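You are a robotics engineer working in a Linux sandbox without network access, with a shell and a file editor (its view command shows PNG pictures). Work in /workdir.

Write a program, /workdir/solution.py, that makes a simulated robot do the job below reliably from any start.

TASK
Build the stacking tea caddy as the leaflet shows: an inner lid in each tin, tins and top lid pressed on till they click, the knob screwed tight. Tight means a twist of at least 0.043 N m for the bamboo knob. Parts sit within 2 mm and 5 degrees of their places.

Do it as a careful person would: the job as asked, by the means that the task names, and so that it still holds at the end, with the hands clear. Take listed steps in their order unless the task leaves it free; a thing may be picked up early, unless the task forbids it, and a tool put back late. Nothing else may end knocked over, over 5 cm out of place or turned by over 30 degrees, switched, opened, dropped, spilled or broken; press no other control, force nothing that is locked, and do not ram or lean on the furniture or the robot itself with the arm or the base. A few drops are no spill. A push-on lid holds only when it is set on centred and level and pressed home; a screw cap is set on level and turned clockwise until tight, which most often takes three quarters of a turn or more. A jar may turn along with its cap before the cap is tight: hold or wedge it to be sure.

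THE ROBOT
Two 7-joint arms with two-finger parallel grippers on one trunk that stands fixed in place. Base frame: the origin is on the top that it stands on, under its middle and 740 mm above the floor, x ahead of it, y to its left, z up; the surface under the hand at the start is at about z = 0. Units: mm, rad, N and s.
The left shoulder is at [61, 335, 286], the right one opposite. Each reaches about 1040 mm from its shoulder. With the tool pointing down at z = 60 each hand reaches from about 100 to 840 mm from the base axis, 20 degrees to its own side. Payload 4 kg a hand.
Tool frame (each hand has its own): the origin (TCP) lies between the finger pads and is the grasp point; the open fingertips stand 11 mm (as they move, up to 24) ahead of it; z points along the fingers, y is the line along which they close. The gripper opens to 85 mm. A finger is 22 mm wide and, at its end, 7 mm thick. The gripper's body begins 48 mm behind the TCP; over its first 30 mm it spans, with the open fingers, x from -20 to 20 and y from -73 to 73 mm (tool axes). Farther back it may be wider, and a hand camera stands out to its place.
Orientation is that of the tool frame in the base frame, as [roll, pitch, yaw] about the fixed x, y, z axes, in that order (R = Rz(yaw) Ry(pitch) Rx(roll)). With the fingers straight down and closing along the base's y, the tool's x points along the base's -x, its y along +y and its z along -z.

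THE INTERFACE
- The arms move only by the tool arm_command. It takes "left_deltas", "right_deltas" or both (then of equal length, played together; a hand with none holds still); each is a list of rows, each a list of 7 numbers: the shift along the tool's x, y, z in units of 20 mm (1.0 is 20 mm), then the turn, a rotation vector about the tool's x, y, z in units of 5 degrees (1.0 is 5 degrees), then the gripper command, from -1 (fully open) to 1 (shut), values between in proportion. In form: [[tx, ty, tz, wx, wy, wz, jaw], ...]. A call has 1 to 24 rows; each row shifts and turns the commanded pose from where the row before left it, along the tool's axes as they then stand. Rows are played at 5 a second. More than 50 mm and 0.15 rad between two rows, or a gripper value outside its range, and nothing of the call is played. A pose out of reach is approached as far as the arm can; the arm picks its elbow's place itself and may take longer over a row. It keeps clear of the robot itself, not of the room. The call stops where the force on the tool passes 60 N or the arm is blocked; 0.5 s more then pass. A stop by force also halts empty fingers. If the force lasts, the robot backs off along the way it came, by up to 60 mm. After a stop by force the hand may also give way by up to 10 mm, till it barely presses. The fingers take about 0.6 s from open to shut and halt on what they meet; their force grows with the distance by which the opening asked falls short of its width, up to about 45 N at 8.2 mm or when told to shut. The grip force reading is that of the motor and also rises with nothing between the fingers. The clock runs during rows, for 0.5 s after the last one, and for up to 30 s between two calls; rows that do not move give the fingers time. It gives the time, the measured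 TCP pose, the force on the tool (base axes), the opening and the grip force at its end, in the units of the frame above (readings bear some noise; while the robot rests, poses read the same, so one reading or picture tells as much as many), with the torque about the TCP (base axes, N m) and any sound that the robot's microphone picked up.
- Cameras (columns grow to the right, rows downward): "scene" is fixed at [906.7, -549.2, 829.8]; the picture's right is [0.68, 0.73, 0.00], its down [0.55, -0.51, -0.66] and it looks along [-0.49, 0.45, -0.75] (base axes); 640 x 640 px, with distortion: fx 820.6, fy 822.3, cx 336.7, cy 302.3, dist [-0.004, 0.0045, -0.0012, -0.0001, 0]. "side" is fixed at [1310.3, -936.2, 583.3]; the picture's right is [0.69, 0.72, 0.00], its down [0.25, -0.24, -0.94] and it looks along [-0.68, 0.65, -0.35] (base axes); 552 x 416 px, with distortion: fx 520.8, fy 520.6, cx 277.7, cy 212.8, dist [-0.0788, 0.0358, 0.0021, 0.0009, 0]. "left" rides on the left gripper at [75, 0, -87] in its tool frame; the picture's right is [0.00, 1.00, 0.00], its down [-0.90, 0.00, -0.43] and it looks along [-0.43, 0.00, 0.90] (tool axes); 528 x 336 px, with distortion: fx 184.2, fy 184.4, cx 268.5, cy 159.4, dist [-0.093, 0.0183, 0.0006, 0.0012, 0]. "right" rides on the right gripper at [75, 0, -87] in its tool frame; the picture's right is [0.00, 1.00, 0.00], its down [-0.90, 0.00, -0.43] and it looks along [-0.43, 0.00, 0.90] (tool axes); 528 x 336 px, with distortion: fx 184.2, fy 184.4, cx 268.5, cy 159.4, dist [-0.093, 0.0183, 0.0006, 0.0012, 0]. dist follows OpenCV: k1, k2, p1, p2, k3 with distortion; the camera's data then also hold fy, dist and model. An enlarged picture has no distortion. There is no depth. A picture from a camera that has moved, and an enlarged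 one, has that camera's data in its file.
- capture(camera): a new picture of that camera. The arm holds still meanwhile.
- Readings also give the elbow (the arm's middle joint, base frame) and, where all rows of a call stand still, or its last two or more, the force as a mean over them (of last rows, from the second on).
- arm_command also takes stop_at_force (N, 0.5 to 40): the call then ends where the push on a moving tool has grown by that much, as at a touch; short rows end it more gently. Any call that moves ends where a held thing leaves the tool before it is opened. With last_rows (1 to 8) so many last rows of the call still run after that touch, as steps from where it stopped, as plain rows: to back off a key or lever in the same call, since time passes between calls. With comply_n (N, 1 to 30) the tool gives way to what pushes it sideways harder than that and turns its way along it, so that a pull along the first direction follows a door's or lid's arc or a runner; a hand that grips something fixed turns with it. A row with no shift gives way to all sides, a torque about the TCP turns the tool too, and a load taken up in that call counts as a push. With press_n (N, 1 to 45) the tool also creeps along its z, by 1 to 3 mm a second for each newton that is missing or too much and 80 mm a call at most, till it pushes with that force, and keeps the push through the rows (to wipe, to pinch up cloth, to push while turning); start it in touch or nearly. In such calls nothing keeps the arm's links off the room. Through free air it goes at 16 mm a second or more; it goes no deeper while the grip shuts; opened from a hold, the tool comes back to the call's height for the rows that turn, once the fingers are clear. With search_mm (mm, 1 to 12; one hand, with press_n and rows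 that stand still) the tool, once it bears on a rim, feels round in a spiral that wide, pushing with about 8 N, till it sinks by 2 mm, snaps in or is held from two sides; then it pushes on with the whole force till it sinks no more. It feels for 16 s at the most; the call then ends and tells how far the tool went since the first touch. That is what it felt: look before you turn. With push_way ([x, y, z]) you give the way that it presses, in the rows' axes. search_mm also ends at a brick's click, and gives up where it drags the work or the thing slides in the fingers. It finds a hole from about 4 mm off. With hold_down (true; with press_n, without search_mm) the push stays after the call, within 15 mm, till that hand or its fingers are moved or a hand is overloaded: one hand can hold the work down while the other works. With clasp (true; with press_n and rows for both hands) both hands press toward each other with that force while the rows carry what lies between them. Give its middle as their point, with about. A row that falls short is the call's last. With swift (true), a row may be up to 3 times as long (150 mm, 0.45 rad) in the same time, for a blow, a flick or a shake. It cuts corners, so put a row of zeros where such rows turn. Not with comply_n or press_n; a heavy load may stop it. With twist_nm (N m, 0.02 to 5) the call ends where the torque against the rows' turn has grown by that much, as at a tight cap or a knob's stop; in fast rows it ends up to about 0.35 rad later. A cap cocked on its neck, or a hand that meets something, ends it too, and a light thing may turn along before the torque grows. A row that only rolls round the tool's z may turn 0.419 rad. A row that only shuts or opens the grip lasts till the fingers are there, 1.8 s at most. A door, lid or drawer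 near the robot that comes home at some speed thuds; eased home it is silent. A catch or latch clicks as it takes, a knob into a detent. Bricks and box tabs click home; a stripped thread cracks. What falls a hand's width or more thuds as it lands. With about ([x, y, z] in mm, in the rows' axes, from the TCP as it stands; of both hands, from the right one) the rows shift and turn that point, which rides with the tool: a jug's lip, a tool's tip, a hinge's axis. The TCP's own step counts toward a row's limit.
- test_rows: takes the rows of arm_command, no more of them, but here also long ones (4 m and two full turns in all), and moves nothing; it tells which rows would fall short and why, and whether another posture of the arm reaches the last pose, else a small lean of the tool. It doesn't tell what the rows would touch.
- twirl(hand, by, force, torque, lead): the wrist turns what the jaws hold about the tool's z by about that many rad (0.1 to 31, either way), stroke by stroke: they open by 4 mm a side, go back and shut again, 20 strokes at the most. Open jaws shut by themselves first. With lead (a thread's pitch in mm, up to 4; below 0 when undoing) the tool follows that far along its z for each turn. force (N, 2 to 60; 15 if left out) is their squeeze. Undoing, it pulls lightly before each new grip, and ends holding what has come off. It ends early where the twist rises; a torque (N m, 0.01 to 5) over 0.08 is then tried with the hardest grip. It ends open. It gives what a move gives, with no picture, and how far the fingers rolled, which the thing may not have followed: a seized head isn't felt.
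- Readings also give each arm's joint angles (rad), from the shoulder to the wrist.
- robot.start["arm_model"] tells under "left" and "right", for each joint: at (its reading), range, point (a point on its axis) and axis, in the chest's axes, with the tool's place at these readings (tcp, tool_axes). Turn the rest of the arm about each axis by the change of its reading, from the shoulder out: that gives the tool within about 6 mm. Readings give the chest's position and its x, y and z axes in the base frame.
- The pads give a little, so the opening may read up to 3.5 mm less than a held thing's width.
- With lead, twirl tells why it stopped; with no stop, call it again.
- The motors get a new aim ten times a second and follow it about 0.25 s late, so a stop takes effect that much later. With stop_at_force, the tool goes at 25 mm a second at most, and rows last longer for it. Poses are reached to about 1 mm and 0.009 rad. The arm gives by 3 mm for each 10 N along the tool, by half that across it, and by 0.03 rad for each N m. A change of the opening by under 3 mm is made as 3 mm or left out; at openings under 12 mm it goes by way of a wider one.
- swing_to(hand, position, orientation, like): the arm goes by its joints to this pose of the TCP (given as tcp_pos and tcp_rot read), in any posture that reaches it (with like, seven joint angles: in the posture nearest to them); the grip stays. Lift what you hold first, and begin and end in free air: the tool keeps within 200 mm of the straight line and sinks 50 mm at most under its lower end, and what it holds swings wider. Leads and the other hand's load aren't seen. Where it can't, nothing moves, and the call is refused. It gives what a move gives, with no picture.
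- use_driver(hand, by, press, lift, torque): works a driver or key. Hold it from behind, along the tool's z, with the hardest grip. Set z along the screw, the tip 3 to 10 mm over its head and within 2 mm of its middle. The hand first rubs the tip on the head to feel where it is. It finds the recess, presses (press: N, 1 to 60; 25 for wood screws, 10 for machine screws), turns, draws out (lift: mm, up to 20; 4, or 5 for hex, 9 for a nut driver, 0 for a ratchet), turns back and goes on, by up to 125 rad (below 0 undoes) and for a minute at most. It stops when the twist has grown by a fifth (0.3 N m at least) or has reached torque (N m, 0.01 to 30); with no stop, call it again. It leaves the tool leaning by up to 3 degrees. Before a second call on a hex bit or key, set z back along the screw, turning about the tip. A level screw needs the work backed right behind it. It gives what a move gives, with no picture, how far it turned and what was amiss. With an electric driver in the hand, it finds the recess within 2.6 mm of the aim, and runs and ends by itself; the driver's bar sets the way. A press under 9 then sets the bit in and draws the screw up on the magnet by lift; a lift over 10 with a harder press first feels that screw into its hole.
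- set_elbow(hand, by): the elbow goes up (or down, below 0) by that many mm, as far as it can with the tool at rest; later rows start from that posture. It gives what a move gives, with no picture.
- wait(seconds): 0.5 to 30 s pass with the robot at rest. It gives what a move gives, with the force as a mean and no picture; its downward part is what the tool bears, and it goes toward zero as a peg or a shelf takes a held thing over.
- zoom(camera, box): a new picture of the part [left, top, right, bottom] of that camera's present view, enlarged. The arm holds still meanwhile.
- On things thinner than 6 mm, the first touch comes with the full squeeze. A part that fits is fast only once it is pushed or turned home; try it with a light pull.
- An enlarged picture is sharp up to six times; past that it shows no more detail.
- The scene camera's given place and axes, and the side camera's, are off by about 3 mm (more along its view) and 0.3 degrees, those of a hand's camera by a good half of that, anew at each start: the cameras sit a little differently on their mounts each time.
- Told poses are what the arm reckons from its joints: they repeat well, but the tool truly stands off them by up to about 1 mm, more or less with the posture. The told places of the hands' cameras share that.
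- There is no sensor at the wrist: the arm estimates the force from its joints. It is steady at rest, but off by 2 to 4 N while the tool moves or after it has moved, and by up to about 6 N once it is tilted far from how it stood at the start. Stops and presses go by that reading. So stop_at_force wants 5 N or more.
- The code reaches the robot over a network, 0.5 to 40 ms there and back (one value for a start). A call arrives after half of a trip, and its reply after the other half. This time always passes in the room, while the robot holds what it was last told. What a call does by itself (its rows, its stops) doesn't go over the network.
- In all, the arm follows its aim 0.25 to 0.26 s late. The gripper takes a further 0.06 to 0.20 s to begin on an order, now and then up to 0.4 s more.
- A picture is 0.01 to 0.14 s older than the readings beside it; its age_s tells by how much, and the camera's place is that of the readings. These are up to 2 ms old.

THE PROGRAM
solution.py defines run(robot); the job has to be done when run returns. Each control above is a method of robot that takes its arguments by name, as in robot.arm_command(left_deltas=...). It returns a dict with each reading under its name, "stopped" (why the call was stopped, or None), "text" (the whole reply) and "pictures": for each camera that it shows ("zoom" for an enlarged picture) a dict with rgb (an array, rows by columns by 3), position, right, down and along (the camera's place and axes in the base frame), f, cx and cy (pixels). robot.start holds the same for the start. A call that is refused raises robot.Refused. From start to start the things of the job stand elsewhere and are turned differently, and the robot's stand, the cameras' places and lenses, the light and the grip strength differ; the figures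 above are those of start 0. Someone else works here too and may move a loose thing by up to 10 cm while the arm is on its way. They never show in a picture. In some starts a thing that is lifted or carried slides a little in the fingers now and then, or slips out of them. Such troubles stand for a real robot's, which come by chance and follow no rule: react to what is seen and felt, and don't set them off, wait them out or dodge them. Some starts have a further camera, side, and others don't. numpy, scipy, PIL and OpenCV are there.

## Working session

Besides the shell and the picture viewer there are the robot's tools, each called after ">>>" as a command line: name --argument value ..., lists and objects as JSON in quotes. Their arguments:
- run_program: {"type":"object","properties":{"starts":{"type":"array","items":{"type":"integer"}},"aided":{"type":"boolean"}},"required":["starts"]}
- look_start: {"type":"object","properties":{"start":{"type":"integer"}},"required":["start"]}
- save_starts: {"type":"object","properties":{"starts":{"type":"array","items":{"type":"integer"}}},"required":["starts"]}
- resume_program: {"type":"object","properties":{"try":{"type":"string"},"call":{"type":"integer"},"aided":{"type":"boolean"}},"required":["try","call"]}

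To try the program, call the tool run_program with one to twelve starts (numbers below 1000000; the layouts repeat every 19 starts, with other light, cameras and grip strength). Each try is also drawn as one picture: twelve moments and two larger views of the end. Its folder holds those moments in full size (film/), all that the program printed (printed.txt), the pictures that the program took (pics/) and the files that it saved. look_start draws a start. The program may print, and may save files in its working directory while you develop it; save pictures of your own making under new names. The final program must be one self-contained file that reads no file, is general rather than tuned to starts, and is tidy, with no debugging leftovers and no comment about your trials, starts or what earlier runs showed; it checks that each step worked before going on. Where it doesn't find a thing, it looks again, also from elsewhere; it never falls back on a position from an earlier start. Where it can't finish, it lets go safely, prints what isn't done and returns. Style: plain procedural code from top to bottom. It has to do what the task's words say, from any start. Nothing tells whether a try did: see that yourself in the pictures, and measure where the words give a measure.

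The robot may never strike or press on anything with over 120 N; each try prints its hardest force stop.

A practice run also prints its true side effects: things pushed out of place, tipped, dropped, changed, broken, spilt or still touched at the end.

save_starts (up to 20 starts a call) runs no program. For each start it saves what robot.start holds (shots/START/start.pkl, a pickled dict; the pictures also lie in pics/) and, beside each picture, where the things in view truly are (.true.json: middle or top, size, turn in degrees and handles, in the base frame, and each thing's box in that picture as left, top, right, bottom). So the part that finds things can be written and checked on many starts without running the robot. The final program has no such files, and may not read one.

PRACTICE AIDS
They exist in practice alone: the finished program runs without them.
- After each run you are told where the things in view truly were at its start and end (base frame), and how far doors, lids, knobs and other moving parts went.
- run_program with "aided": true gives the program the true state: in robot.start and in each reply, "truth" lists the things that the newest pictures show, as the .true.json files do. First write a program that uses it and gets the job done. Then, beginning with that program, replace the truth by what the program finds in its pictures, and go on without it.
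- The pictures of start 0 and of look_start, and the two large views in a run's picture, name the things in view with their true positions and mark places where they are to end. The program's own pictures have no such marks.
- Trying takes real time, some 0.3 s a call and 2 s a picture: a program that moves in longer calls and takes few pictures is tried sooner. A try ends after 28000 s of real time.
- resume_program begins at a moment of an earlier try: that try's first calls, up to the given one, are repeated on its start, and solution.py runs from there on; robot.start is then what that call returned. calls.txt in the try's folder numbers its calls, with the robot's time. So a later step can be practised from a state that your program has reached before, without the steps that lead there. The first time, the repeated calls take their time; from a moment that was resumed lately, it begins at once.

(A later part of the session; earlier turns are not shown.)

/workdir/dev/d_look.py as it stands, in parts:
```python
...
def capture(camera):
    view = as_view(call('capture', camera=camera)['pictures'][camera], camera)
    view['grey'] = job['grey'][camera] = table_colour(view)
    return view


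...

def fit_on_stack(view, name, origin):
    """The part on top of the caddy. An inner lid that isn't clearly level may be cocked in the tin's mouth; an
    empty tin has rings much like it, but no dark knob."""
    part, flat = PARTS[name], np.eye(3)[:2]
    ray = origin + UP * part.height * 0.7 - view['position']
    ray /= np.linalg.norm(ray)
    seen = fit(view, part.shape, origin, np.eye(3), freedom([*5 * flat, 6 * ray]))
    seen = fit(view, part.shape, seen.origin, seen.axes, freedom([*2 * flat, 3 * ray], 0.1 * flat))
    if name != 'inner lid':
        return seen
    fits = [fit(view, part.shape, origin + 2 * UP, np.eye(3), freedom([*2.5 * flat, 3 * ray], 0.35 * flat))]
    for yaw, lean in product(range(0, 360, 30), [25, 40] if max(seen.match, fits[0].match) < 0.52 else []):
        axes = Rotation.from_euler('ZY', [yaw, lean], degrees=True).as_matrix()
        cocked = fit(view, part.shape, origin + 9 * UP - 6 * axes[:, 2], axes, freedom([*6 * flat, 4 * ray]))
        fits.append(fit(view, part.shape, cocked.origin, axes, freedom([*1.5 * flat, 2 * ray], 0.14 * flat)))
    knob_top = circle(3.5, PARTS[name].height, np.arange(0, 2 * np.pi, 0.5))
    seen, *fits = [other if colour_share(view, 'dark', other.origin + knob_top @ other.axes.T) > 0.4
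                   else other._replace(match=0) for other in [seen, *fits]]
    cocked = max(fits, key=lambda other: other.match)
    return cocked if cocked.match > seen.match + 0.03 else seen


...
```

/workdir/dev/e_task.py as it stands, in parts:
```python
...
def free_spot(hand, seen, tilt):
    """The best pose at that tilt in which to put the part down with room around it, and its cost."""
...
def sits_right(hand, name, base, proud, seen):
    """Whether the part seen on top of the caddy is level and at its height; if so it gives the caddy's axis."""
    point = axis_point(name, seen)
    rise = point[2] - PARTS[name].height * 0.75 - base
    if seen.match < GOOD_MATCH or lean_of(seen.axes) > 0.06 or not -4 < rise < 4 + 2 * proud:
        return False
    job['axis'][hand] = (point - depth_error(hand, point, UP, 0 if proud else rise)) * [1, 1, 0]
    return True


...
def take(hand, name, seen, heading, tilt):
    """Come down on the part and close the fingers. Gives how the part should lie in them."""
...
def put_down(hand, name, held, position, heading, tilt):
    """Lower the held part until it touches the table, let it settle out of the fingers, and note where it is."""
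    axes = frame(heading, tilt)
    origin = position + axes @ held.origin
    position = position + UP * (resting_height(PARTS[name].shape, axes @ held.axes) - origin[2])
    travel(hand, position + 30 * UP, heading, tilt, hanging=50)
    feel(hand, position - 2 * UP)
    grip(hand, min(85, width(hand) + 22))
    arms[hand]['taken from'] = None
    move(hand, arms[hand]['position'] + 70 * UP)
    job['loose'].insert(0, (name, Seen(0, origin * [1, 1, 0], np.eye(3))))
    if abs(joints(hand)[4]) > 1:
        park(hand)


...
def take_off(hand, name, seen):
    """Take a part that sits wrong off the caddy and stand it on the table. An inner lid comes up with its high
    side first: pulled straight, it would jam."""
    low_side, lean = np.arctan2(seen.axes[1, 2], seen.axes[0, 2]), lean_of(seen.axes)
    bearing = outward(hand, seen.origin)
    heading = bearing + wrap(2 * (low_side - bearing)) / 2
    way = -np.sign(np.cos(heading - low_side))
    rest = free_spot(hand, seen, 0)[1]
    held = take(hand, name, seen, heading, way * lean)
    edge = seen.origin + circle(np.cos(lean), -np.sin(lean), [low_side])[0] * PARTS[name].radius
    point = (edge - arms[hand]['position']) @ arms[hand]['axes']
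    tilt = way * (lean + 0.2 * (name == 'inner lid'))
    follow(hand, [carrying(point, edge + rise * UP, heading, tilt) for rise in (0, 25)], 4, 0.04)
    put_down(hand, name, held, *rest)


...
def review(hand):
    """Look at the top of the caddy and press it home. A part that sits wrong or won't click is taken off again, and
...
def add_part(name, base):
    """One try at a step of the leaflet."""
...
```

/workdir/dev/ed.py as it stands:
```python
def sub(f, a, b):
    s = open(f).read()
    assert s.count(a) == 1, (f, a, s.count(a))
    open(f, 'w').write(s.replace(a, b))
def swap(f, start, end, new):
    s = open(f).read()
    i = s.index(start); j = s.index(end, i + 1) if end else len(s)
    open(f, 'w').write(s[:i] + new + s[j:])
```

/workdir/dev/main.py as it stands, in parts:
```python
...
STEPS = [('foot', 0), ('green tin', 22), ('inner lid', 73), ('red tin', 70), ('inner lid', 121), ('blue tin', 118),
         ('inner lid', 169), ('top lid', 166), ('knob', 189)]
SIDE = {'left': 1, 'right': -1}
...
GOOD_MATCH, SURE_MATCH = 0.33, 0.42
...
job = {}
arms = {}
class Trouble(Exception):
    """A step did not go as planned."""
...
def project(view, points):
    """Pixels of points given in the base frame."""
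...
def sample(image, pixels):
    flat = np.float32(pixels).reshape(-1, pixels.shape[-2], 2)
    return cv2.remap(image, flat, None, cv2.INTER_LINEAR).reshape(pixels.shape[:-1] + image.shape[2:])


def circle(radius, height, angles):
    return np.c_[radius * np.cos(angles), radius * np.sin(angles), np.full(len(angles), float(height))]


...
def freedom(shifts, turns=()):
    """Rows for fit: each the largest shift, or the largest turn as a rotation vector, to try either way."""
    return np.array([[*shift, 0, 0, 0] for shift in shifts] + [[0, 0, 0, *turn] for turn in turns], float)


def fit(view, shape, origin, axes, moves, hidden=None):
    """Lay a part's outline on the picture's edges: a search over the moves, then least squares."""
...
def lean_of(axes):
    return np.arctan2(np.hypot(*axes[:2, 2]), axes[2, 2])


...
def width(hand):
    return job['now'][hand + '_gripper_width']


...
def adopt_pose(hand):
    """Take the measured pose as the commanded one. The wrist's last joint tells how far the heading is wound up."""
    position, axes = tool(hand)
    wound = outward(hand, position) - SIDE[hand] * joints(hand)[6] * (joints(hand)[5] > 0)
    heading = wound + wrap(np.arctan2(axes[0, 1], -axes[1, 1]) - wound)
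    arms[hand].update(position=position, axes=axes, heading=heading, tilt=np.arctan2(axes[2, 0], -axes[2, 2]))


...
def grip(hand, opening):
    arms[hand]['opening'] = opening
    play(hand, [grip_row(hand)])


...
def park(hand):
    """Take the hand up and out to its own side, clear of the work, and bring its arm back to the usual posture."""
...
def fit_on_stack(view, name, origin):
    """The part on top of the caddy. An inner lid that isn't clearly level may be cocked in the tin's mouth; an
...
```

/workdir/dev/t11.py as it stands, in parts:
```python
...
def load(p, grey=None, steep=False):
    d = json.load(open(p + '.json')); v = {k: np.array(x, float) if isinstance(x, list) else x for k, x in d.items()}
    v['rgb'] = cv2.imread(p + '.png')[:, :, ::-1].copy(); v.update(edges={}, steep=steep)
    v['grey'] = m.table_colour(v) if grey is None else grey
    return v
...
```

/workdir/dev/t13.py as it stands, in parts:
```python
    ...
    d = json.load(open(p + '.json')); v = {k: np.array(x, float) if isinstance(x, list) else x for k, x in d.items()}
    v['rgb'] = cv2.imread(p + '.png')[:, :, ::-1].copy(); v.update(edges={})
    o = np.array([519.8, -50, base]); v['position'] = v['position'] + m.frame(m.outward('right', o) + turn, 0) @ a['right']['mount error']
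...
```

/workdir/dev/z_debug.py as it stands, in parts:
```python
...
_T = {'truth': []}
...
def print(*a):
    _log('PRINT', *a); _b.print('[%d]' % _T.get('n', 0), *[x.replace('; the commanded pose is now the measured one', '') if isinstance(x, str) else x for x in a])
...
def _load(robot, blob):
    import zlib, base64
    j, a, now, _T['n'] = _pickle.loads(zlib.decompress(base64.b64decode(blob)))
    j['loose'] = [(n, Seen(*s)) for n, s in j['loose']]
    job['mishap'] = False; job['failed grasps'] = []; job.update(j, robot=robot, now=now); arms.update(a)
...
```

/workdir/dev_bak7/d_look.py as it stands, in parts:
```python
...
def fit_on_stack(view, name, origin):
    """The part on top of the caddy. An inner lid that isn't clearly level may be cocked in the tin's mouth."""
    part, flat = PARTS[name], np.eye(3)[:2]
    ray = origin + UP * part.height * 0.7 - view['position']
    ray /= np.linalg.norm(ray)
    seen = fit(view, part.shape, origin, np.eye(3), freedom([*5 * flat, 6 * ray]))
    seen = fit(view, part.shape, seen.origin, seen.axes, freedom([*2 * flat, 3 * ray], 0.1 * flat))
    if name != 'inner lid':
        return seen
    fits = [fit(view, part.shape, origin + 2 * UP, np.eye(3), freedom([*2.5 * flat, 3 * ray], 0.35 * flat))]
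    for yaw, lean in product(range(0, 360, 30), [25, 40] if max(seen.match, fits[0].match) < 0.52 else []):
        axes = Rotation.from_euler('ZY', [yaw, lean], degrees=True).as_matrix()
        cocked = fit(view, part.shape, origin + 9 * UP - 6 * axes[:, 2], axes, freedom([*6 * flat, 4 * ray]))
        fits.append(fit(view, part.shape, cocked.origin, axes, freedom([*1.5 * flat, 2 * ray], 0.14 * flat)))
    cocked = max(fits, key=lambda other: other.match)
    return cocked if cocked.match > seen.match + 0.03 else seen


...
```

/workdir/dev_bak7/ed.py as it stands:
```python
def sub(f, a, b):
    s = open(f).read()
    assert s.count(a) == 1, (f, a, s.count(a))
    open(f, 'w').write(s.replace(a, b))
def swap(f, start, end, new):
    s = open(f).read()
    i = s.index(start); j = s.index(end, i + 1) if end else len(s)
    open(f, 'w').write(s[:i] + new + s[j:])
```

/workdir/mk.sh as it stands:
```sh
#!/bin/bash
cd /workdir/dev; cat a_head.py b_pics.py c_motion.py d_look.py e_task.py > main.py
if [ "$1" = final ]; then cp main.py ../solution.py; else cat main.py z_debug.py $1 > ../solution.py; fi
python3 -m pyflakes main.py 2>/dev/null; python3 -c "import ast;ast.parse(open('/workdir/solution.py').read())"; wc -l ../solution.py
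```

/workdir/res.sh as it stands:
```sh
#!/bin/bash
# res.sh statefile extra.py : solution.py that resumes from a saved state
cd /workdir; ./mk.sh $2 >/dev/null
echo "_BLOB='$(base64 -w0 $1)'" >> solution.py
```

```bash
cd /workdir/dev; sed -i "s/v.update(edges={})/v.update(edges={}, grey=j['grey']['right'], steep=True)/" t13.py; python3 t13.py | grep -v knob
cat > t14.py <<'E'
import sys, glob, re, zlib, pickle; sys.path.insert(0, '/workdir/dev')
import main as m, numpy as np, json, cv2
np.set_printoptions(precision=1, suppress=True)
for R in sorted(sum([glob.glob('/workdir/runs/%s_start*/' % a) for a in sys.argv[1:]], [])):
    st = glob.glob(R + 'state_*inner_lid73.bin')
    if not st: continue
    j, a, now, _ = pickle.loads(zlib.decompress(open(st[0], 'rb').read()))
    pics = sorted(glob.glob(R + 'pics/*_zoom.png'))
    calls = [int(l.split()[0]) for l in open(R + 'calls.txt') if l.split()[-1] == 'zoom']
    if len(pics) != len(calls): print(R, len(pics), len(calls)); continue
    P = dict(zip(calls, pics)); out = []
    for l in open(R + 'log.txt'):
        k = re.match(r'\[(\d+) \d+\]\s+stack (\w+) inner lid m ([\d.]+) \[(.*?)\]', l)
        if not k: continue
        n, hand = int(k[1]), k[2]
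        if n not in P: continue
        p = P[n][:-4]
        d = json.load(open(p + '.json')); v = {k: np.array(x, float) if isinstance(x, list) else x for k, x in d.items()}
        v['rgb'] = cv2.imread(p + '.png')[:, :, ::-1].copy(); v.update(edges={}, grey=j['grey'][hand], steep=True)
        o = np.array(k[4].split(), float); o[2] = min([73, 121, 169], key=lambda b: abs(v['position'][2] - b - 159))
        s = m.fit_on_stack(v, 'inner lid', o)
        s0 = m.fit(v, 'inner', o, np.eye(3), m.freedom(5 * np.eye(3)))
        pts = s0.origin + m.circle(3.5, 16.4, np.arange(0, 6.2, .5)) @ s0.axes.T
        out.append('%.2f/%d' % (s.match, 100 * (m.sample(v['rgb'], m.project(v, pts)) / v['grey']).mean(0).max()))
    print(R[14:], *out)
E
python3 t14.py 064 053 058
```

```text
186 253_zoom true 11 m 0.53 [518.9 -50.4  81.2] lean 9 dir -137 0.1s
201 270_zoom true None m 0.00 [523.6 -48.4  87. ] lean 3 dir -24 1.0s
203 272_zoom true None m 0.00 [522.  -45.9  88.6] lean 3 dir -21 0.9s
283 356_zoom true None m 0.00 [524.3 -47.7 135.3] lean 3 dir -38 0.9s
285 358_zoom true None m 0.00 [523.2 -45.3 136.7] lean 2 dir -27 0.9s
287 360_zoom true None m 0.31 [523.7 -52.3 136. ] lean 18 dir -81 0.9s
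306 379_zoom true 44 m 0.46 [522.  -44.7 131.5] lean 44 dir -119 0.9s
308 381_zoom true 44 m 0.47 [523.  -45.6 132.2] lean 44 dir -119 0.9s
310 384_zoom true 44 m 0.52 [521.6 -44.1 131.9] lean 44 dir -118 0.9s
342 417_zoom true 40 m 0.47 [519.5 -49.3 129.1] lean 40 dir -122 0.9s
344 419_zoom true 40 m 0.48 [520.4 -49.5 129.9] lean 40 dir -123 1.0s
346 421_zoom true 40 m 0.50 [519.6 -48.7 129.5] lean 41 dir -123 1.0s
481 559_zoom true 31 m 0.51 [524.7 -48.4 131.9] lean 30 dir -162 1.0s
483 561_zoom true 31 m 0.49 [525.1 -48.5 132.5] lean 30 dir -162 0.9s
485 563_zoom true 31 m 0.49 [524.7 -48.3 132.4] lean 30 dir -162 0.9s
570 650_zoom true 31 m 0.50 [523.1 -48.5 131. ] lean 31 dir -160 0.9s
053_start1000/ 0.64/47 0.62/47 0.63/49 0.62/50 0.61/48
053_start1001/ 0.66/57 0.67/58 0.65/59
053_start1002/ 0.67/42 0.64/54 0.28/63 0.65/39
053_start1003/ 0.59/51 0.58/56 0.65/45 0.65/37
053_start1004/ 0.57/25 0.59/30 0.57/28 0.59/29
053_start1005/ 0.61/47 0.61/46 0.61/46
053_start13/ 0.66/59 0.63/60 0.00/66
064_start2014/ 0.66/51 0.65/41 0.60/46 0.58/51
064_start2015/ 0.00/81 0.64/49 0.64/50 0.66/42 0.64/46
064_start2016/ 0.67/48 0.63/49 0.61/48
064_start2017/ 0.64/55 0.65/58 0.00/60
064_start2018/ 0.65/41 0.66/41 0.60/30 0.60/26
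064_start2019/ 0.61/48
064_start2020/ 0.64/53 0.65/54 0.68/44 0.00/87 0.68/44 0.69/45 0.60/49
064_start2021/ 0.64/47 0.68/41 0.66/43 0.63/55 0.65/42
064_start2022/ 0.58/28 0.61/29 0.57/18 0.62/45
064_start2023/ 0.65/49 0.65/50 0.66/49 0.00/60 0.62/58
```

```bash
cd /workdir/dev; cat > t15.py <<'E'
import sys, glob, re, zlib, pickle; sys.path.insert(0, '/workdir/dev')
import main as m, numpy as np, json, cv2
np.set_printoptions(precision=1, suppress=True)
ims = []
def stats(v, s):
    f = lambda r, z: np.median(m.sample(v['rgb'], m.project(v, s.origin + m.circle(r, z, np.arange(0, 6.2, .3)) @ s.axes.T)) / v['grey'])
    return f(3.5, 16.4), f(17, 1.2)
for R in sorted(sum([glob.glob('/workdir/runs/%s_start*/' % a) for a in sys.argv[1:]], [])):
    st = glob.glob(R + 'state_*inner_lid73.bin')
    if not st: continue
    j, a, now, _ = pickle.loads(zlib.decompress(open(st[0], 'rb').read()))
    pics = sorted(glob.glob(R + 'pics/*_zoom.png'))
    calls = [int(l.split()[0]) for l in open(R + 'calls.txt') if l.split()[-1] == 'zoom']
    if len(pics) != len(calls): print(R, len(pics), len(calls)); continue
    P = dict(zip(calls, pics)); out = []
    for l in open(R + 'log.txt'):
        k = re.match(r'\[(\d+) \d+\]\s+stack (\w+) (inner lid|\w+ tin) m ([\d.]+) \[(.*?)\]', l)
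        if not k: continue
        n, hand = int(k[1]), k[2]
        if n not in P: continue
        p = P[n][:-4]
        d = json.load(open(p + '.json')); v = {k: np.array(x, float) if isinstance(x, list) else x for k, x in d.items()}
        v['rgb'] = cv2.imread(p + '.png')[:, :, ::-1].copy(); v.update(edges={}, grey=j['grey'][hand], steep=True)
        o = np.array(k[5].split(), float); o[2] = min([73, 121, 169], key=lambda b: abs(v['position'][2] - b - 159))
        s = m.fit(v, 'inner', o, np.eye(3), m.freedom(5 * np.eye(3)))
        a, b = stats(v, s)
        out.append('%s%.2f:%d/%d=%.2f' % (k[3][0], s.match, 100 * a, 100 * b, a / b))
        if k[3][0] == 'i' and a > .59: ims.append(cv2.resize(v['rgb'], (250, 250)))
    print(R[14:], *out)
cv2.imwrite('/workdir/dev/o.png', np.hstack(ims[:6])[:, :, ::-1])
E
python3 t15.py 064 053
```

```text
053_start1000/ g0.23:56/77=0.73 g0.27:63/81=0.78 i0.63:46/190=0.24 r0.25:63/85=0.74 r0.26:66/88=0.74 i0.61:45/191=0.24 b0.26:62/83=0.75 b0.26:59/83=0.71 i0.62:48/201=0.24 i0.62:49/200=0.25 i0.61:48/197=0.24
053_start1001/ g0.25:46/63=0.73 g0.24:48/67=0.71 i0.66:55/216=0.26 r0.25:47/66=0.71 r0.26:50/72=0.71 i0.66:56/221=0.26 b0.25:50/68=0.74 b0.26:51/72=0.71 i0.65:57/226=0.25
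053_start1002/ g0.23:54/71=0.77 g0.25:54/72=0.74 g0.23:61/69=0.88 i0.67:41/141=0.29 r0.21:66/75=0.89 r0.22:60/73=0.83 r0.24:53/76=0.70 i0.62:52/206=0.25 b0.26:52/73=0.71 b0.25:60/80=0.75 i0.28:58/84=0.69 b0.25:54/79=0.69 b0.21:62/77=0.80 i0.65:37/132=0.28
053_start1003/ g0.29:79/97=0.81 g0.28:77/94=0.81 i0.59:49/204=0.24 r0.30:70/89=0.78 r0.30:69/92=0.75 i0.57:53/222=0.24 i0.65:43/148=0.29 b0.26:60/66=0.90 b0.27:67/76=0.89 i0.66:34/124=0.28
053_start1004/ g0.17:92/70=1.31 g0.17:91/65=1.39 i0.57:23/90=0.26 i0.59:28/113=0.25 r0.21:105/98=1.07 r0.22:117/111=1.05 i0.57:27/121=0.22 b0.20:94/92=1.03 b0.20:106/104=1.02 i0.59:27/132=0.20
053_start1005/ g0.20:63/87=0.73 g0.21:65/86=0.75 i0.62:46/181=0.25 r0.21:68/90=0.75 r0.20:55/74=0.75 i0.61:44/177=0.25 b0.20:64/91=0.71 b0.24:62/89=0.69 i0.62:45/173=0.26
053_start13/ g0.23:54/75=0.72 g0.23:54/77=0.71 i0.66:57/236=0.24 r0.23:53/72=0.75 r0.23:53/76=0.70 i0.63:58/240=0.24 b0.22:51/67=0.76 b0.22:54/79=0.69 i0.65:63/248=0.26
064_start2014/ g0.27:62/85=0.74 g0.27:68/92=0.74 g0.22:76/83=0.92 i0.66:48/168=0.29 r0.20:79/89=0.89 r0.20:73/84=0.87 i0.65:40/144=0.28 i0.60:46/192=0.24 b0.27:61/91=0.68 b0.25:59/82=0.72 i0.58:49/211=0.23
064_start2015/ g0.29:68/84=0.82 g0.28:81/99=0.83 i0.31:79/101=0.78 g0.28:75/93=0.81 i0.63:47/187=0.25 r0.29:71/90=0.79 r0.29:72/93=0.78 i0.62:47/195=0.24 i0.66:41/144=0.29 b0.19:72/82=0.88 b0.20:63/75=0.85 b0.28:68/90=0.75 i0.63:44/183=0.24
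064_start2016/ g0.24:77/86=0.90 g0.23:75/84=0.89 i0.67:47/157=0.30 r0.24:77/89=0.86 r0.23:77/89=0.87 i0.66:48/161=0.30 b0.21:78/98=0.80 b0.22:79/92=0.86 i0.64:48/160=0.30
064_start2017/ g0.22:64/84=0.77 g0.25:69/91=0.76 i0.64:53/226=0.24 r0.29:69/92=0.75 r0.24:62/84=0.74 i0.64:55/237=0.23 b0.27:62/84=0.74 b0.28:72/97=0.74 i0.62:58/245=0.24
064_start2018/ g0.23:105/106=0.99 g0.24:107/107=1.00 i0.64:39/144=0.27 r0.25:112/117=0.96 r0.26:109/110=0.99 i0.65:39/147=0.27 i0.60:29/100=0.29 b0.18:122/84=1.45 b0.17:91/71=1.28 i0.60:25/93=0.27
064_start2019/ g0.20:81/87=0.93 g0.18:85/92=0.93 g0.27:58/79=0.74 i0.59:47/183=0.26 r0.31:60/81=0.74
064_start2020/ g0.24:63/80=0.78 g0.27:68/87=0.79 i0.63:52/193=0.27 r0.12:194/151=1.29 i0.63:52/192=0.27 i0.68:42/150=0.28 r0.25:72/81=0.88 r0.24:66/73=0.90 i0.28:67/82=0.82 r0.26:73/81=0.90 i0.68:42/147=0.29 b0.27:73/84=0.87 b0.27:75/84=0.90 b0.26:68/76=0.89 i0.68:43/153=0.28 i0.60:47/182=0.26
064_start2021/ g0.18:70/79=0.88 g0.19:69/76=0.90 i0.30:46/158=0.30 i0.68:40/136=0.30 r0.19:67/75=0.89 r0.18:67/75=0.89 i0.66:41/143=0.29 b0.18:73/88=0.83 b0.17:65/76=0.86 b0.31:64/85=0.75 i0.60:53/213=0.25 i0.65:41/141=0.29
064_start2022/ g0.10:94/90=1.05 g0.24:55/68=0.81 g0.25:57/71=0.80 i0.58:27/96=0.28 r0.24:59/77=0.77 r0.22:57/76=0.75 i0.62:27/120=0.23 i0.55:17/81=0.22 b0.21:77/62=1.24 b0.17:80/67=1.19 b0.26:52/74=0.70 i0.60:43/165=0.26
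064_start2023/ g0.26:62/92=0.67 g0.27:63/94=0.67 i0.65:47/194=0.24 r0.14:190/156=1.22 i0.64:48/192=0.25 i0.66:47/188=0.25 r0.28:64/97=0.66 r0.28:58/87=0.67 i0.59:58/199=0.29 b0.28:64/98=0.66 b0.26:56/86=0.64 i0.62:56/198=0.28
```

View /workdir/dev/o.png

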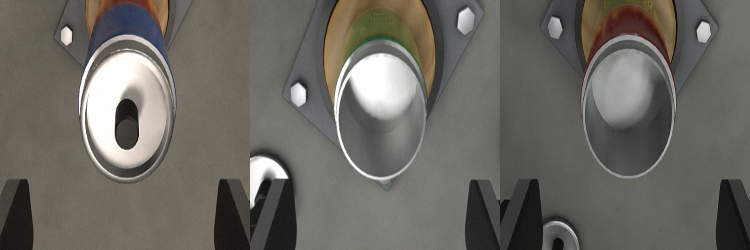

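```bash
cd /workdir/dev; python3 - <<'E'
from ed import *
swap('d_look.py', "    knob_top = circle(3.5", "    cocked = max(fits", """    seen, *fits = [other._replace(match=other.match * shows_knob(view, other)) for other in [seen, *fits]]
""")
sub('d_look.py', "def fit_on_stack(", '''def shows_knob(view, seen):
    """Whether an inner lid's knob stands out dark from its dish. An empty tin has the same rings, but no knob."""
    rings = [circle(radius, height, np.arange(0, 2 * np.pi, 0.3)) for radius, height in ((3.5, 16.4), (17, 1.2))]
    knob, dish = (np.median(sample(view['rgb'], project(view, seen.origin + ring @ seen.axes.T))) for ring in rings)
    return knob < 0.5 * dish


def fit_on_stack(''')
sub('d_look.py', ''' may be cocked in the tin's mouth; an
    empty tin has rings much like it, but no dark knob."""''', ''' may be cocked in the tin's mouth."""''')
E
cd ..; ./mk.sh; python3 dev/t13.py | grep -v knob; python3 dev/t14.py 064 053; grep -B3 -A3 "inner lid m 0.3" runs/064_start2021/log.txt
```

```text
1322 ../solution.py
186 253_zoom true 11 m 0.53 [518.9 -50.4  81.2] lean 9 dir -137 0.1s
201 270_zoom true None m 0.00 [523.6 -48.4  87. ] lean 3 dir -24 0.9s
203 272_zoom true None m 0.00 [522.  -45.9  88.6] lean 3 dir -21 1.0s
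283 356_zoom true None m 0.00 [524.3 -47.7 135.3] lean 3 dir -38 1.0s
285 358_zoom true None m 0.00 [523.2 -45.3 136.7] lean 2 dir -27 0.9s
287 360_zoom true None m 0.00 [522.5 -49.7 134. ] lean 3 dir 171 0.9s
306 379_zoom true 44 m 0.46 [522.  -44.7 131.5] lean 44 dir -119 0.9s
308 381_zoom true 44 m 0.47 [523.  -45.6 132.2] lean 44 dir -119 1.0s
310 384_zoom true 44 m 0.52 [521.6 -44.1 131.9] lean 44 dir -118 1.0s
342 417_zoom true 40 m 0.47 [519.5 -49.3 129.1] lean 40 dir -122 0.9s
344 419_zoom true 40 m 0.48 [520.4 -49.5 129.9] lean 40 dir -123 1.0s
346 421_zoom true 40 m 0.50 [519.6 -48.7 129.5] lean 41 dir -123 1.0s
481 559_zoom true 31 m 0.51 [524.7 -48.4 131.9] lean 30 dir -162 1.0s
483 561_zoom true 31 m 0.49 [525.1 -48.5 132.5] lean 30 dir -162 1.0s
485 563_zoom true 31 m 0.49 [524.7 -48.3 132.4] lean 30 dir -162 1.0s
570 650_zoom true 31 m 0.50 [523.1 -48.5 131. ] lean 31 dir -160 0.9s
053_start1000/ 0.64/47 0.62/47 0.63/49 0.62/50 0.61/48
053_start1001/ 0.66/57 0.67/58 0.65/59
053_start1002/ 0.67/42 0.64/54 0.19/63 0.65/39
053_start1003/ 0.59/51 0.58/56 0.65/45 0.65/37
053_start1004/ 0.57/25 0.59/30 0.57/28 0.59/29
053_start1005/ 0.61/47 0.61/46 0.61/46
053_start13/ 0.66/59 0.63/60 0.63/66
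064_start2014/ 0.66/51 0.65/41 0.60/46 0.58/51
064_start2015/ 0.00/81 0.64/49 0.64/50 0.66/42 0.64/46
064_start2016/ 0.67/48 0.63/49 0.61/48
064_start2017/ 0.64/55 0.65/58 0.64/60
064_start2018/ 0.65/41 0.66/41 0.60/30 0.60/26
064_start2019/ 0.61/48
064_start2020/ 0.64/53 0.65/54 0.68/44 0.00/87 0.68/44 0.69/45 0.60/49
064_start2021/ 0.64/47 0.68/41 0.66/43 0.63/55 0.65/42
064_start2022/ 0.58/28 0.61/29 0.57/18 0.62/45
064_start2023/ 0.65/49 0.65/50 0.66/49 0.62/60 0.62/58
```

```bash
cd /workdir/dev; python3 - <<'E'
from ed import *
sub('e_task.py', """    rest = free_spot(hand, seen, 0)[1]
    held = take(hand, name, seen, heading, way * lean)
""", """    tilt = np.clip(way * lean, -0.4, 0.6)
    rest = free_spot(hand, seen, tilt - way * lean)[1]
    if not rest:
        raise Trouble(f'there is no room to put the {name} down')
    held = take(hand, name, seen, heading, tilt)
""")
sub('e_task.py', """    tilt = way * (lean + 0.2 * (name == 'inner lid'))
""", """    tilt += way * np.clip(0.45 - lean, 0, 0.2) * (name == 'inner lid')
""")
sub('e_task.py', """    if seen.match < GOOD_MATCH or lean_of(seen.axes) > 0.06 or not -4 < rise < 4 + 2 * proud:
""", """    least_match = 0.46 if name == 'inner lid' else GOOD_MATCH
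    if seen.match < least_match or lean_of(seen.axes) > 0.06 or not -4 < rise < 4 + 2 * proud:
""")
E
cat > x17.py <<'E'
def run(robot):
    _load(robot, _BLOB)
    job['now'] = robot.start
    adopt_pose('right'); adopt_pose('left')
    def show(tag):
        capture('scene'); capture('right'); print(tag, job['done'], [(t['name'][:1], t['centre'], t['tilt']) for t in _T['truth'] if np.linalg.norm(np.array(t['centre'][:2]) - job['axis']['right'][:2]) < 12 and t['centre'][2] > 110 or t['tilt'] > 1 and t['name'] != 'leaflet'])
    job['done'] = 5
    show('start'); review('right'); show('review')
    for _ in range(3):
        if job['done'] < 5: add_part(*STEPS[job['done']]); show('add')
    for h in SIDE: park(h)
E
cd ..; sed -n '1,400p' runs/073_start2019/log.txt | grep -n -E "^\[(29[0-9]|30[0-9]|31[0-9]|34[0-9]|350|48[0-9]) " | cut -c1-170; ./res.sh runs/073_start2019/state_314_inner_lid121.bin x17.py; sed -n '340,343p' runs/073_start2019/calls.txt
```

```text
62:[290 515] capture scene
63:[291 515] capture right
64:[291 515] PRINT add 4 [('r', [520.0, -50.0, 99.0], 0)]
65:[293 518]   see inner lid m 0.63 [397.5  94.3   8.2] tilt 0.0 err [1.5 1.3 0.2] tilt 0
66:[293 518] GRASP inner lid right [397.5  94.3  30. ] turn 0 tilt 0 
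67:[298 528]   held inner lid m 0.48 moved [-0.4  0.2  0. ] pitch 0.5 w 12.7 err [1.2 0.3 0. ] tilt 0
68:[302 533]   feel True [ 0.4  0.2 10.7] F [ 0.  -1.5  0.8]
69:[306 537]   ODD [('inner lid', 135, 44)]
70:[306 537]   stack right inner lid m 0.29 [524.8 -45.4   7.4] tilt 4.7 err [ 1.8 -1.7  1.6] tilt 44 J [-0.   0.   1.2]
71:[308 540]   stack right inner lid m 0.33 [524.  -43.4   8.1] tilt 3.1 err [0.8 0.7 2.3] tilt 44 J [-0.2  0.1  1.2]
72:[310 543]   stack right inner lid m 0.27 [519.8 -50.6   2.6] tilt 6.0 err [-2.8 -6.4 -3.2] tilt 44 J [ 0.1 -0.1  1.2]
73:[312 546]   stack right red tin m 0.48 [519.7 -50.   -1.5] tilt 0.4 err [-0.4  0.  -2. ] tilt 0 J [-0.   0.   1.1]
74:[313 546] capture scene
75:[314 546] capture right
76:[314 546] PRINT add 4 [('i', [523.0, -44.0, 135.0], 44), ('r', [520.0, -50.0, 99.0], 0)]
77:[316 552]   swing right [-0.178, -0.016, 0.586, 1.607, 0.007, 1.541, 0.005]
78:[318 554] capture scene
79:[319 554]   see inner lid m 0.74 [ 533.6 -190.9    8.2] tilt 0.0 err [4.6 0.1 0.2] tilt 0
88:[342 606]   ODD [('inner lid', 132, 40)]
89:[342 606]   stack right inner lid m 0.37 [518.8 -50.7  -1.4] tilt 3.6 err [-1.1 -1.5 -4.2] tilt 40 J [-0.1  0.1  1.2]
90:[344 609]   stack right inner lid m 0.36 [519.8 -50.1   1. ] tilt 4.6 err [ 0.  -0.9 -1.8] tilt 40 J [-0.2  0.2  1.2]
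91:[346 612]   stack right inner lid m 0.41 [520.6 -50.8   2.4] tilt 5.7 err [ 0.9 -1.5 -0.4] tilt 40 J [ 0.1 -0.   1.2]
92:[348 615]   stack right red tin m 0.56 [519.5 -50.   -1.4] tilt 0.5 err [-0.7  0.1 -1.9] tilt 0 J [-0.1  0.1  1.1]
93:[349 615] capture scene
94:[350 615] capture right
95:[350 615] PRINT add 4 [('i', [520.0, -49.0, 132.0], 40), ('r', [520.0, -50.0, 99.0], 0)]
165:[481 877]   ODD [('inner lid', 133, 31)]
166:[481 877]   stack right inner lid m 0.38 [526.  -47.5   6.8] tilt 1.7 err [0.9 1.6 3. ] tilt 31 J [-0.1  0.1  1.2]
167:[483 880]   stack right inner lid m 0.28 [522.7 -49.9   0.7] tilt 3.9 err [-2.1 -0.8 -3.1] tilt 31 J [-0.3  0.2  1.2]
168:[485 883]   stack right inner lid m 0.36 [526.  -49.    6.3] tilt 2.8 err [1.1 0.2 2.5] tilt 31 J [ 0.  -0.   1.2]
169:[487 886]   stack right red tin m 0.50 [520.7 -49.8  -1.4] tilt 0.4 err [-0.4  0.1 -1.9] tilt 0 J [-0.1  0.1  1.1]
170:[488 886] capture scene
171:[489 886] capture right
172:[489 886] PRINT add 4 [('i', [525.0, -49.0, 133.0], 31), ('r', [521.0, -50.0, 99.0], 0)]
340 545.6 s zoom
341 545.7 s capture
342 545.8 s capture
343 548.3 s arm_command
```

>>> resume_program --try "runs/073_start2019" --call 342 --aided true

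```text
start 2019: the program ran to its end; ended at 660 s after 59 calls; force stops 0; side effects: none; picture: runs/074_start2019/film.png
truly, at the start (base frame, mm): inner lid middle [529.0, -192.0, 8.0], turned -3.0 degrees; inner lid middle [396.0, 93.0, 8.0], turned -39.0 degrees; inner lid middle [608.0, -177.0, 8.0], turned -110.0 degrees; green stacking tin middle [763.0, 79.0, 29.0], turned 12.0 degrees; red stacking tin middle [360.0, -182.0, 29.0], turned -42.0 degrees; blue stacking tin middle [525.0, 88.0, 29.0], turned -136.0 degrees; top lid middle [721.0, -170.0, 17.0], turned 3.0 degrees; bamboo knob middle [671.0, -36.0, 13.0], turned 20.0 degrees; bamboo caddy foot middle [520.0, -50.0, 19.0], turned 0.0 degrees; leaflet middle [442.0, 298.0, 133.0], turned -2.0 degrees
truly, at the end (base frame, mm): inner lid middle [519.0, -49.0, 129.0], turned 13.0 degrees; inner lid middle [558.0, 24.0, 8.0], turned 154.0 degrees; green stacking tin middle [519.0, -50.0, 51.0], turned -8.0 degrees; red stacking tin middle [519.0, -50.0, 99.0], turned -6.0 degrees; blue stacking tin middle [524.0, 95.0, 29.0], turned -132.0 degrees; top lid middle [721.0, -170.0, 17.0], turned 3.0 degrees; bamboo knob middle [671.0, -36.0, 13.0], turned 20.0 degrees; leaflet middle [442.0, 298.0, 133.0], turned -2.0 degrees
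[316] start 5 [('i', [523.0, -44.0, 135.0], 44)]
[322] The inner lid does not sit right and is taken off.
[332] heard: thud
[341] review 4 [('i', [558.0, 24.0, 8.0], 180)]
[371] add 5 [('i', [519.0, -49.0, 129.0], 0), ('i', [558.0, 24.0, 8.0], 180)]
```

```bash
cd /workdir; cut -c1-180 runs/074_start2019/log.txt | head -30; ls runs/074_start2019/pics | tail -32
```

```text
[315 546] capture scene
[315 546]   ODD [('inner lid', 135, 44)]
[316 546] capture right
[316 546] PRINT start 5 [('i', [523.0, -44.0, 135.0], 44)]
[318 547]   stack right inner lid m 0.44 [520.8 -47.6   1.2] tilt 43.7 err [-0.8 -1.1 -3.4] tilt 44 J [-0.   0.   1.2]
[320 551]   stack right inner lid m 0.47 [521.4 -47.9   1.8] tilt 43.7 err [-0.2 -1.5 -2.9] tilt 44 J [-0.2  0.1  1.2]
[322 555]   stack right inner lid m 0.52 [520.6 -46.5   1.6] tilt 43.7 err [-1. -0. -3.] tilt 44 J [ 0.1 -0.1  1.2]
[322 555] PRINT The inner lid does not sit right and is taken off.
[328 572]   feel False [ 0.  -0.5  0.1] F [1.  0.7 0.8]
[332 580] PRINT heard: thud
[332 580]   !! heard: thud
[333 580]   ODD [('inner lid', 10, 161)]
[333 580]   stack right inner lid m 0.19 [525.6 -46.5   0.2] tilt 30.1 err [-34.6 -69.4 120. ] tilt 161 J [-0.4  0.2  1.2]
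[335 583]   ODD [('inner lid', 8, 180)]
[335 583]   stack right inner lid m 0.00 [522.9 -45.1   6.5] tilt 3.1 err [-35.4 -69.1 127.7] tilt 180 J [-0.5  0.3  1.2]
[337 587]   stack right inner lid m 0.00 [522.4 -49.4   5.4] tilt 3.2 err [-35.3 -73.4 126.6] tilt 180 J [-0.2  0.1  1.2]
[339 590]   stack right red tin m 0.63 [519.3 -49.6  -1.2] tilt 0.8 err [ 0.1 -0.7 -1.7] tilt 0 J [-0.4  0.2  1.2]
[340 590] capture scene
[341 590] capture right
[341 590] PRINT review 4 [('i', [558.0, 24.0, 8.0], 180)]
[343 594]   see inner lid m 0.00 [ 248.1 -102.3   16.4] tilt 0.0 err [-280.9   88.7    8.4] tilt 0
[345 596] capture right
[348 604] capture scene
[349 604]   see inner lid m 0.74 [ 533.6 -190.9    8.2] tilt 0.0 err [4.6 0.1 0.2] tilt 0
[350 604]   see inner lid m 0.62 [562.3  24.7   8.2] tilt 180.0 err [4.3 0.7 0.2] tilt 180
[353 627]   stack right red tin m 0.63 [519.4 -49.5  -1.4] tilt 0.6 err [ 0.2 -0.5 -1.9] tilt 0 J [-0.4  0.3  1.2]
[355 630]   see inner lid m 0.65 [ 529.7 -190.5    8.2] tilt 0.0 err [0.7 0.5 0.2] tilt 0
[355 630] GRASP inner lid right [ 529.7 -190.5   30. ] turn 0 tilt 0 
[360 640]   held inner lid m 0.55 moved [-0.3  0.1 -0. ] pitch 0.7 w 12.7 err [ 0.8  0.9 -0.1] tilt 0
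[365 650]   EDGE 24.4 True short 0.2 F [ 1.1 -1.7  2.5] False
412_zoom.json
412_zoom.png
414_zoom.json
414_zoom.png
416_zoom.json
416_zoom.png
417_scene.json
417_scene.png
418_right.json
418_right.png
420_zoom.json
420_zoom.png
422_right.json
422_right.png
425_scene.json
425_scene.png
426_zoom.json
426_zoom.png
427_zoom.json
427_zoom.png
430_zoom.json
430_zoom.png
432_zoom.json
432_zoom.png
438_zoom.json
438_zoom.png
447_zoom.json
447_zoom.png
448_scene.json
448_scene.png
449_right.json
449_right.png
```

View /workdir/runs/074_start2019/film.png

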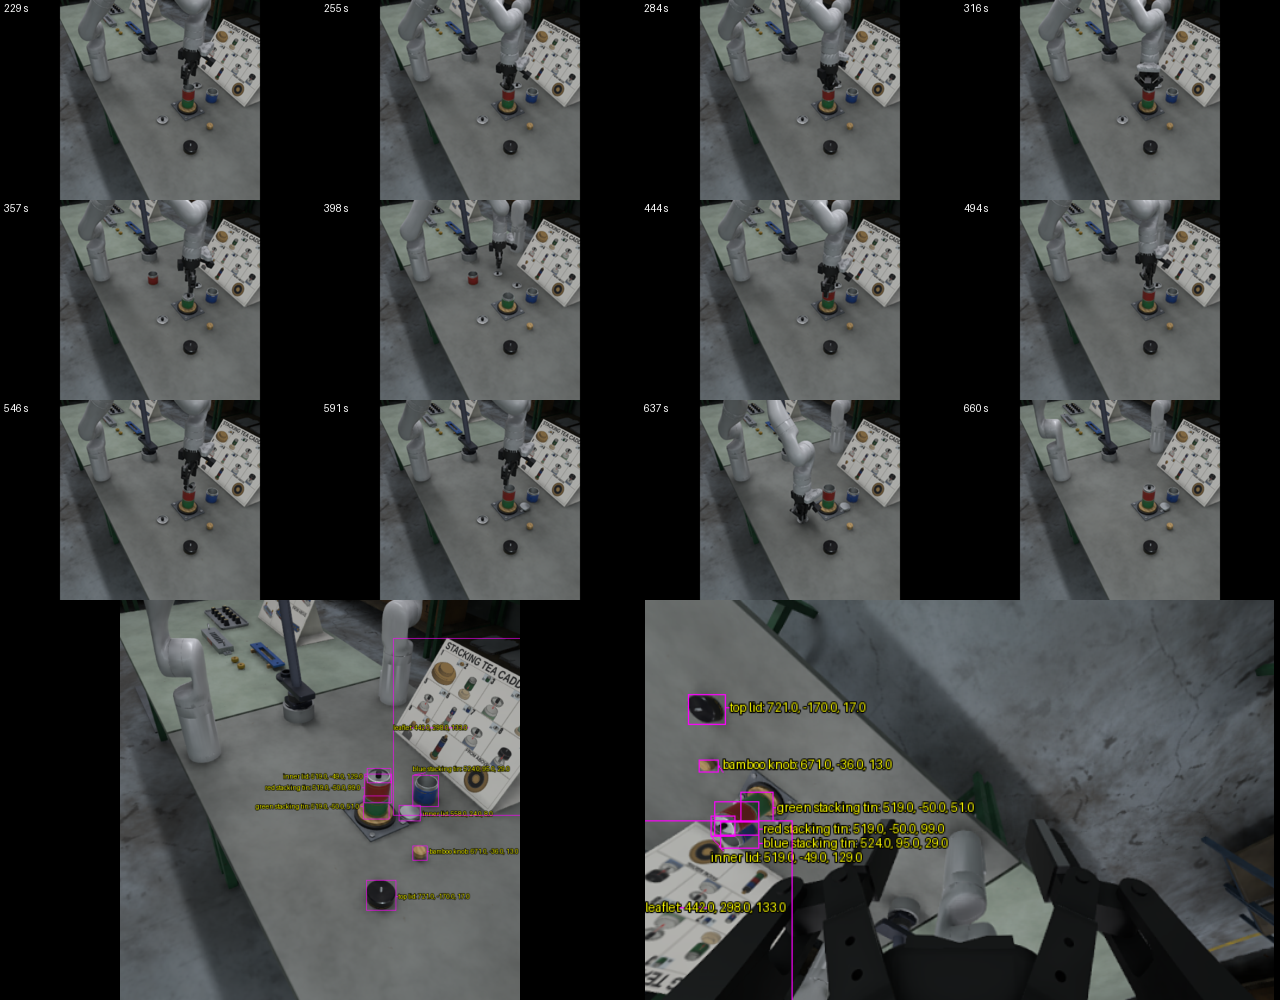

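```bash
cd /workdir/dev; python3 - <<'E'
from ed import *
sub('e_task.py', """    grip(hand, min(85, width(hand) + 22))
    arms[hand]['taken from'] = None
""", """    grip(hand, min(85, width(hand) + 22, 2 * width(hand)))
    arms[hand]['taken from'] = None
""")
sub('e_task.py', '''let it settle out of the fingers, and note where it is."""''', '''let it settle out of the fingers, and note where it is.
    Fingers that opened wide inside an inner lid's dish would carry it off."""''')
E
cd ..; ./res.sh runs/073_start2019/state_314_inner_lid121.bin x17.py
```

```text
(no output)
```

>>> resume_program --try "runs/073_start2019" --call 342 --aided true

```text
start 2019: the program ran to its end; ended at 626 s after 47 calls; force stops 0; side effects: none; picture: runs/075_start2019/film.png
truly, at the start (base frame, mm): inner lid middle [529.0, -192.0, 8.0], turned -3.0 degrees; inner lid middle [396.0, 93.0, 8.0], turned -39.0 degrees; inner lid middle [608.0, -177.0, 8.0], turned -110.0 degrees; green stacking tin middle [763.0, 79.0, 29.0], turned 12.0 degrees; red stacking tin middle [360.0, -182.0, 29.0], turned -42.0 degrees; blue stacking tin middle [525.0, 88.0, 29.0], turned -136.0 degrees; top lid middle [721.0, -170.0, 17.0], turned 3.0 degrees; bamboo knob middle [671.0, -36.0, 13.0], turned 20.0 degrees; bamboo caddy foot middle [520.0, -50.0, 19.0], turned 0.0 degrees; leaflet middle [442.0, 298.0, 133.0], turned -2.0 degrees
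truly, at the end (base frame, mm): inner lid middle [529.0, -191.0, 8.0], turned -2.0 degrees; inner lid middle [519.0, -50.0, 129.0], turned -80.0 degrees; green stacking tin middle [519.0, -50.0, 51.0], turned -8.0 degrees; red stacking tin middle [519.0, -50.0, 99.0], turned -6.0 degrees; blue stacking tin middle [525.0, 88.0, 29.0], turned -136.0 degrees; top lid middle [721.0, -170.0, 17.0], turned 3.0 degrees; bamboo knob middle [671.0, -36.0, 13.0], turned 20.0 degrees; leaflet middle [442.0, 298.0, 133.0], turned -2.0 degrees
[316] start 5 [('i', [523.0, -44.0, 135.0], 44)]
[322] The inner lid does not sit right and is taken off.
[341] review 4 []
[359] add 5 [('i', [519.0, -50.0, 129.0], 0)]
```

```bash
cd /workdir; ./mk.sh; cp -r dev dev_bak8
```

```text
1327 ../solution.py
```

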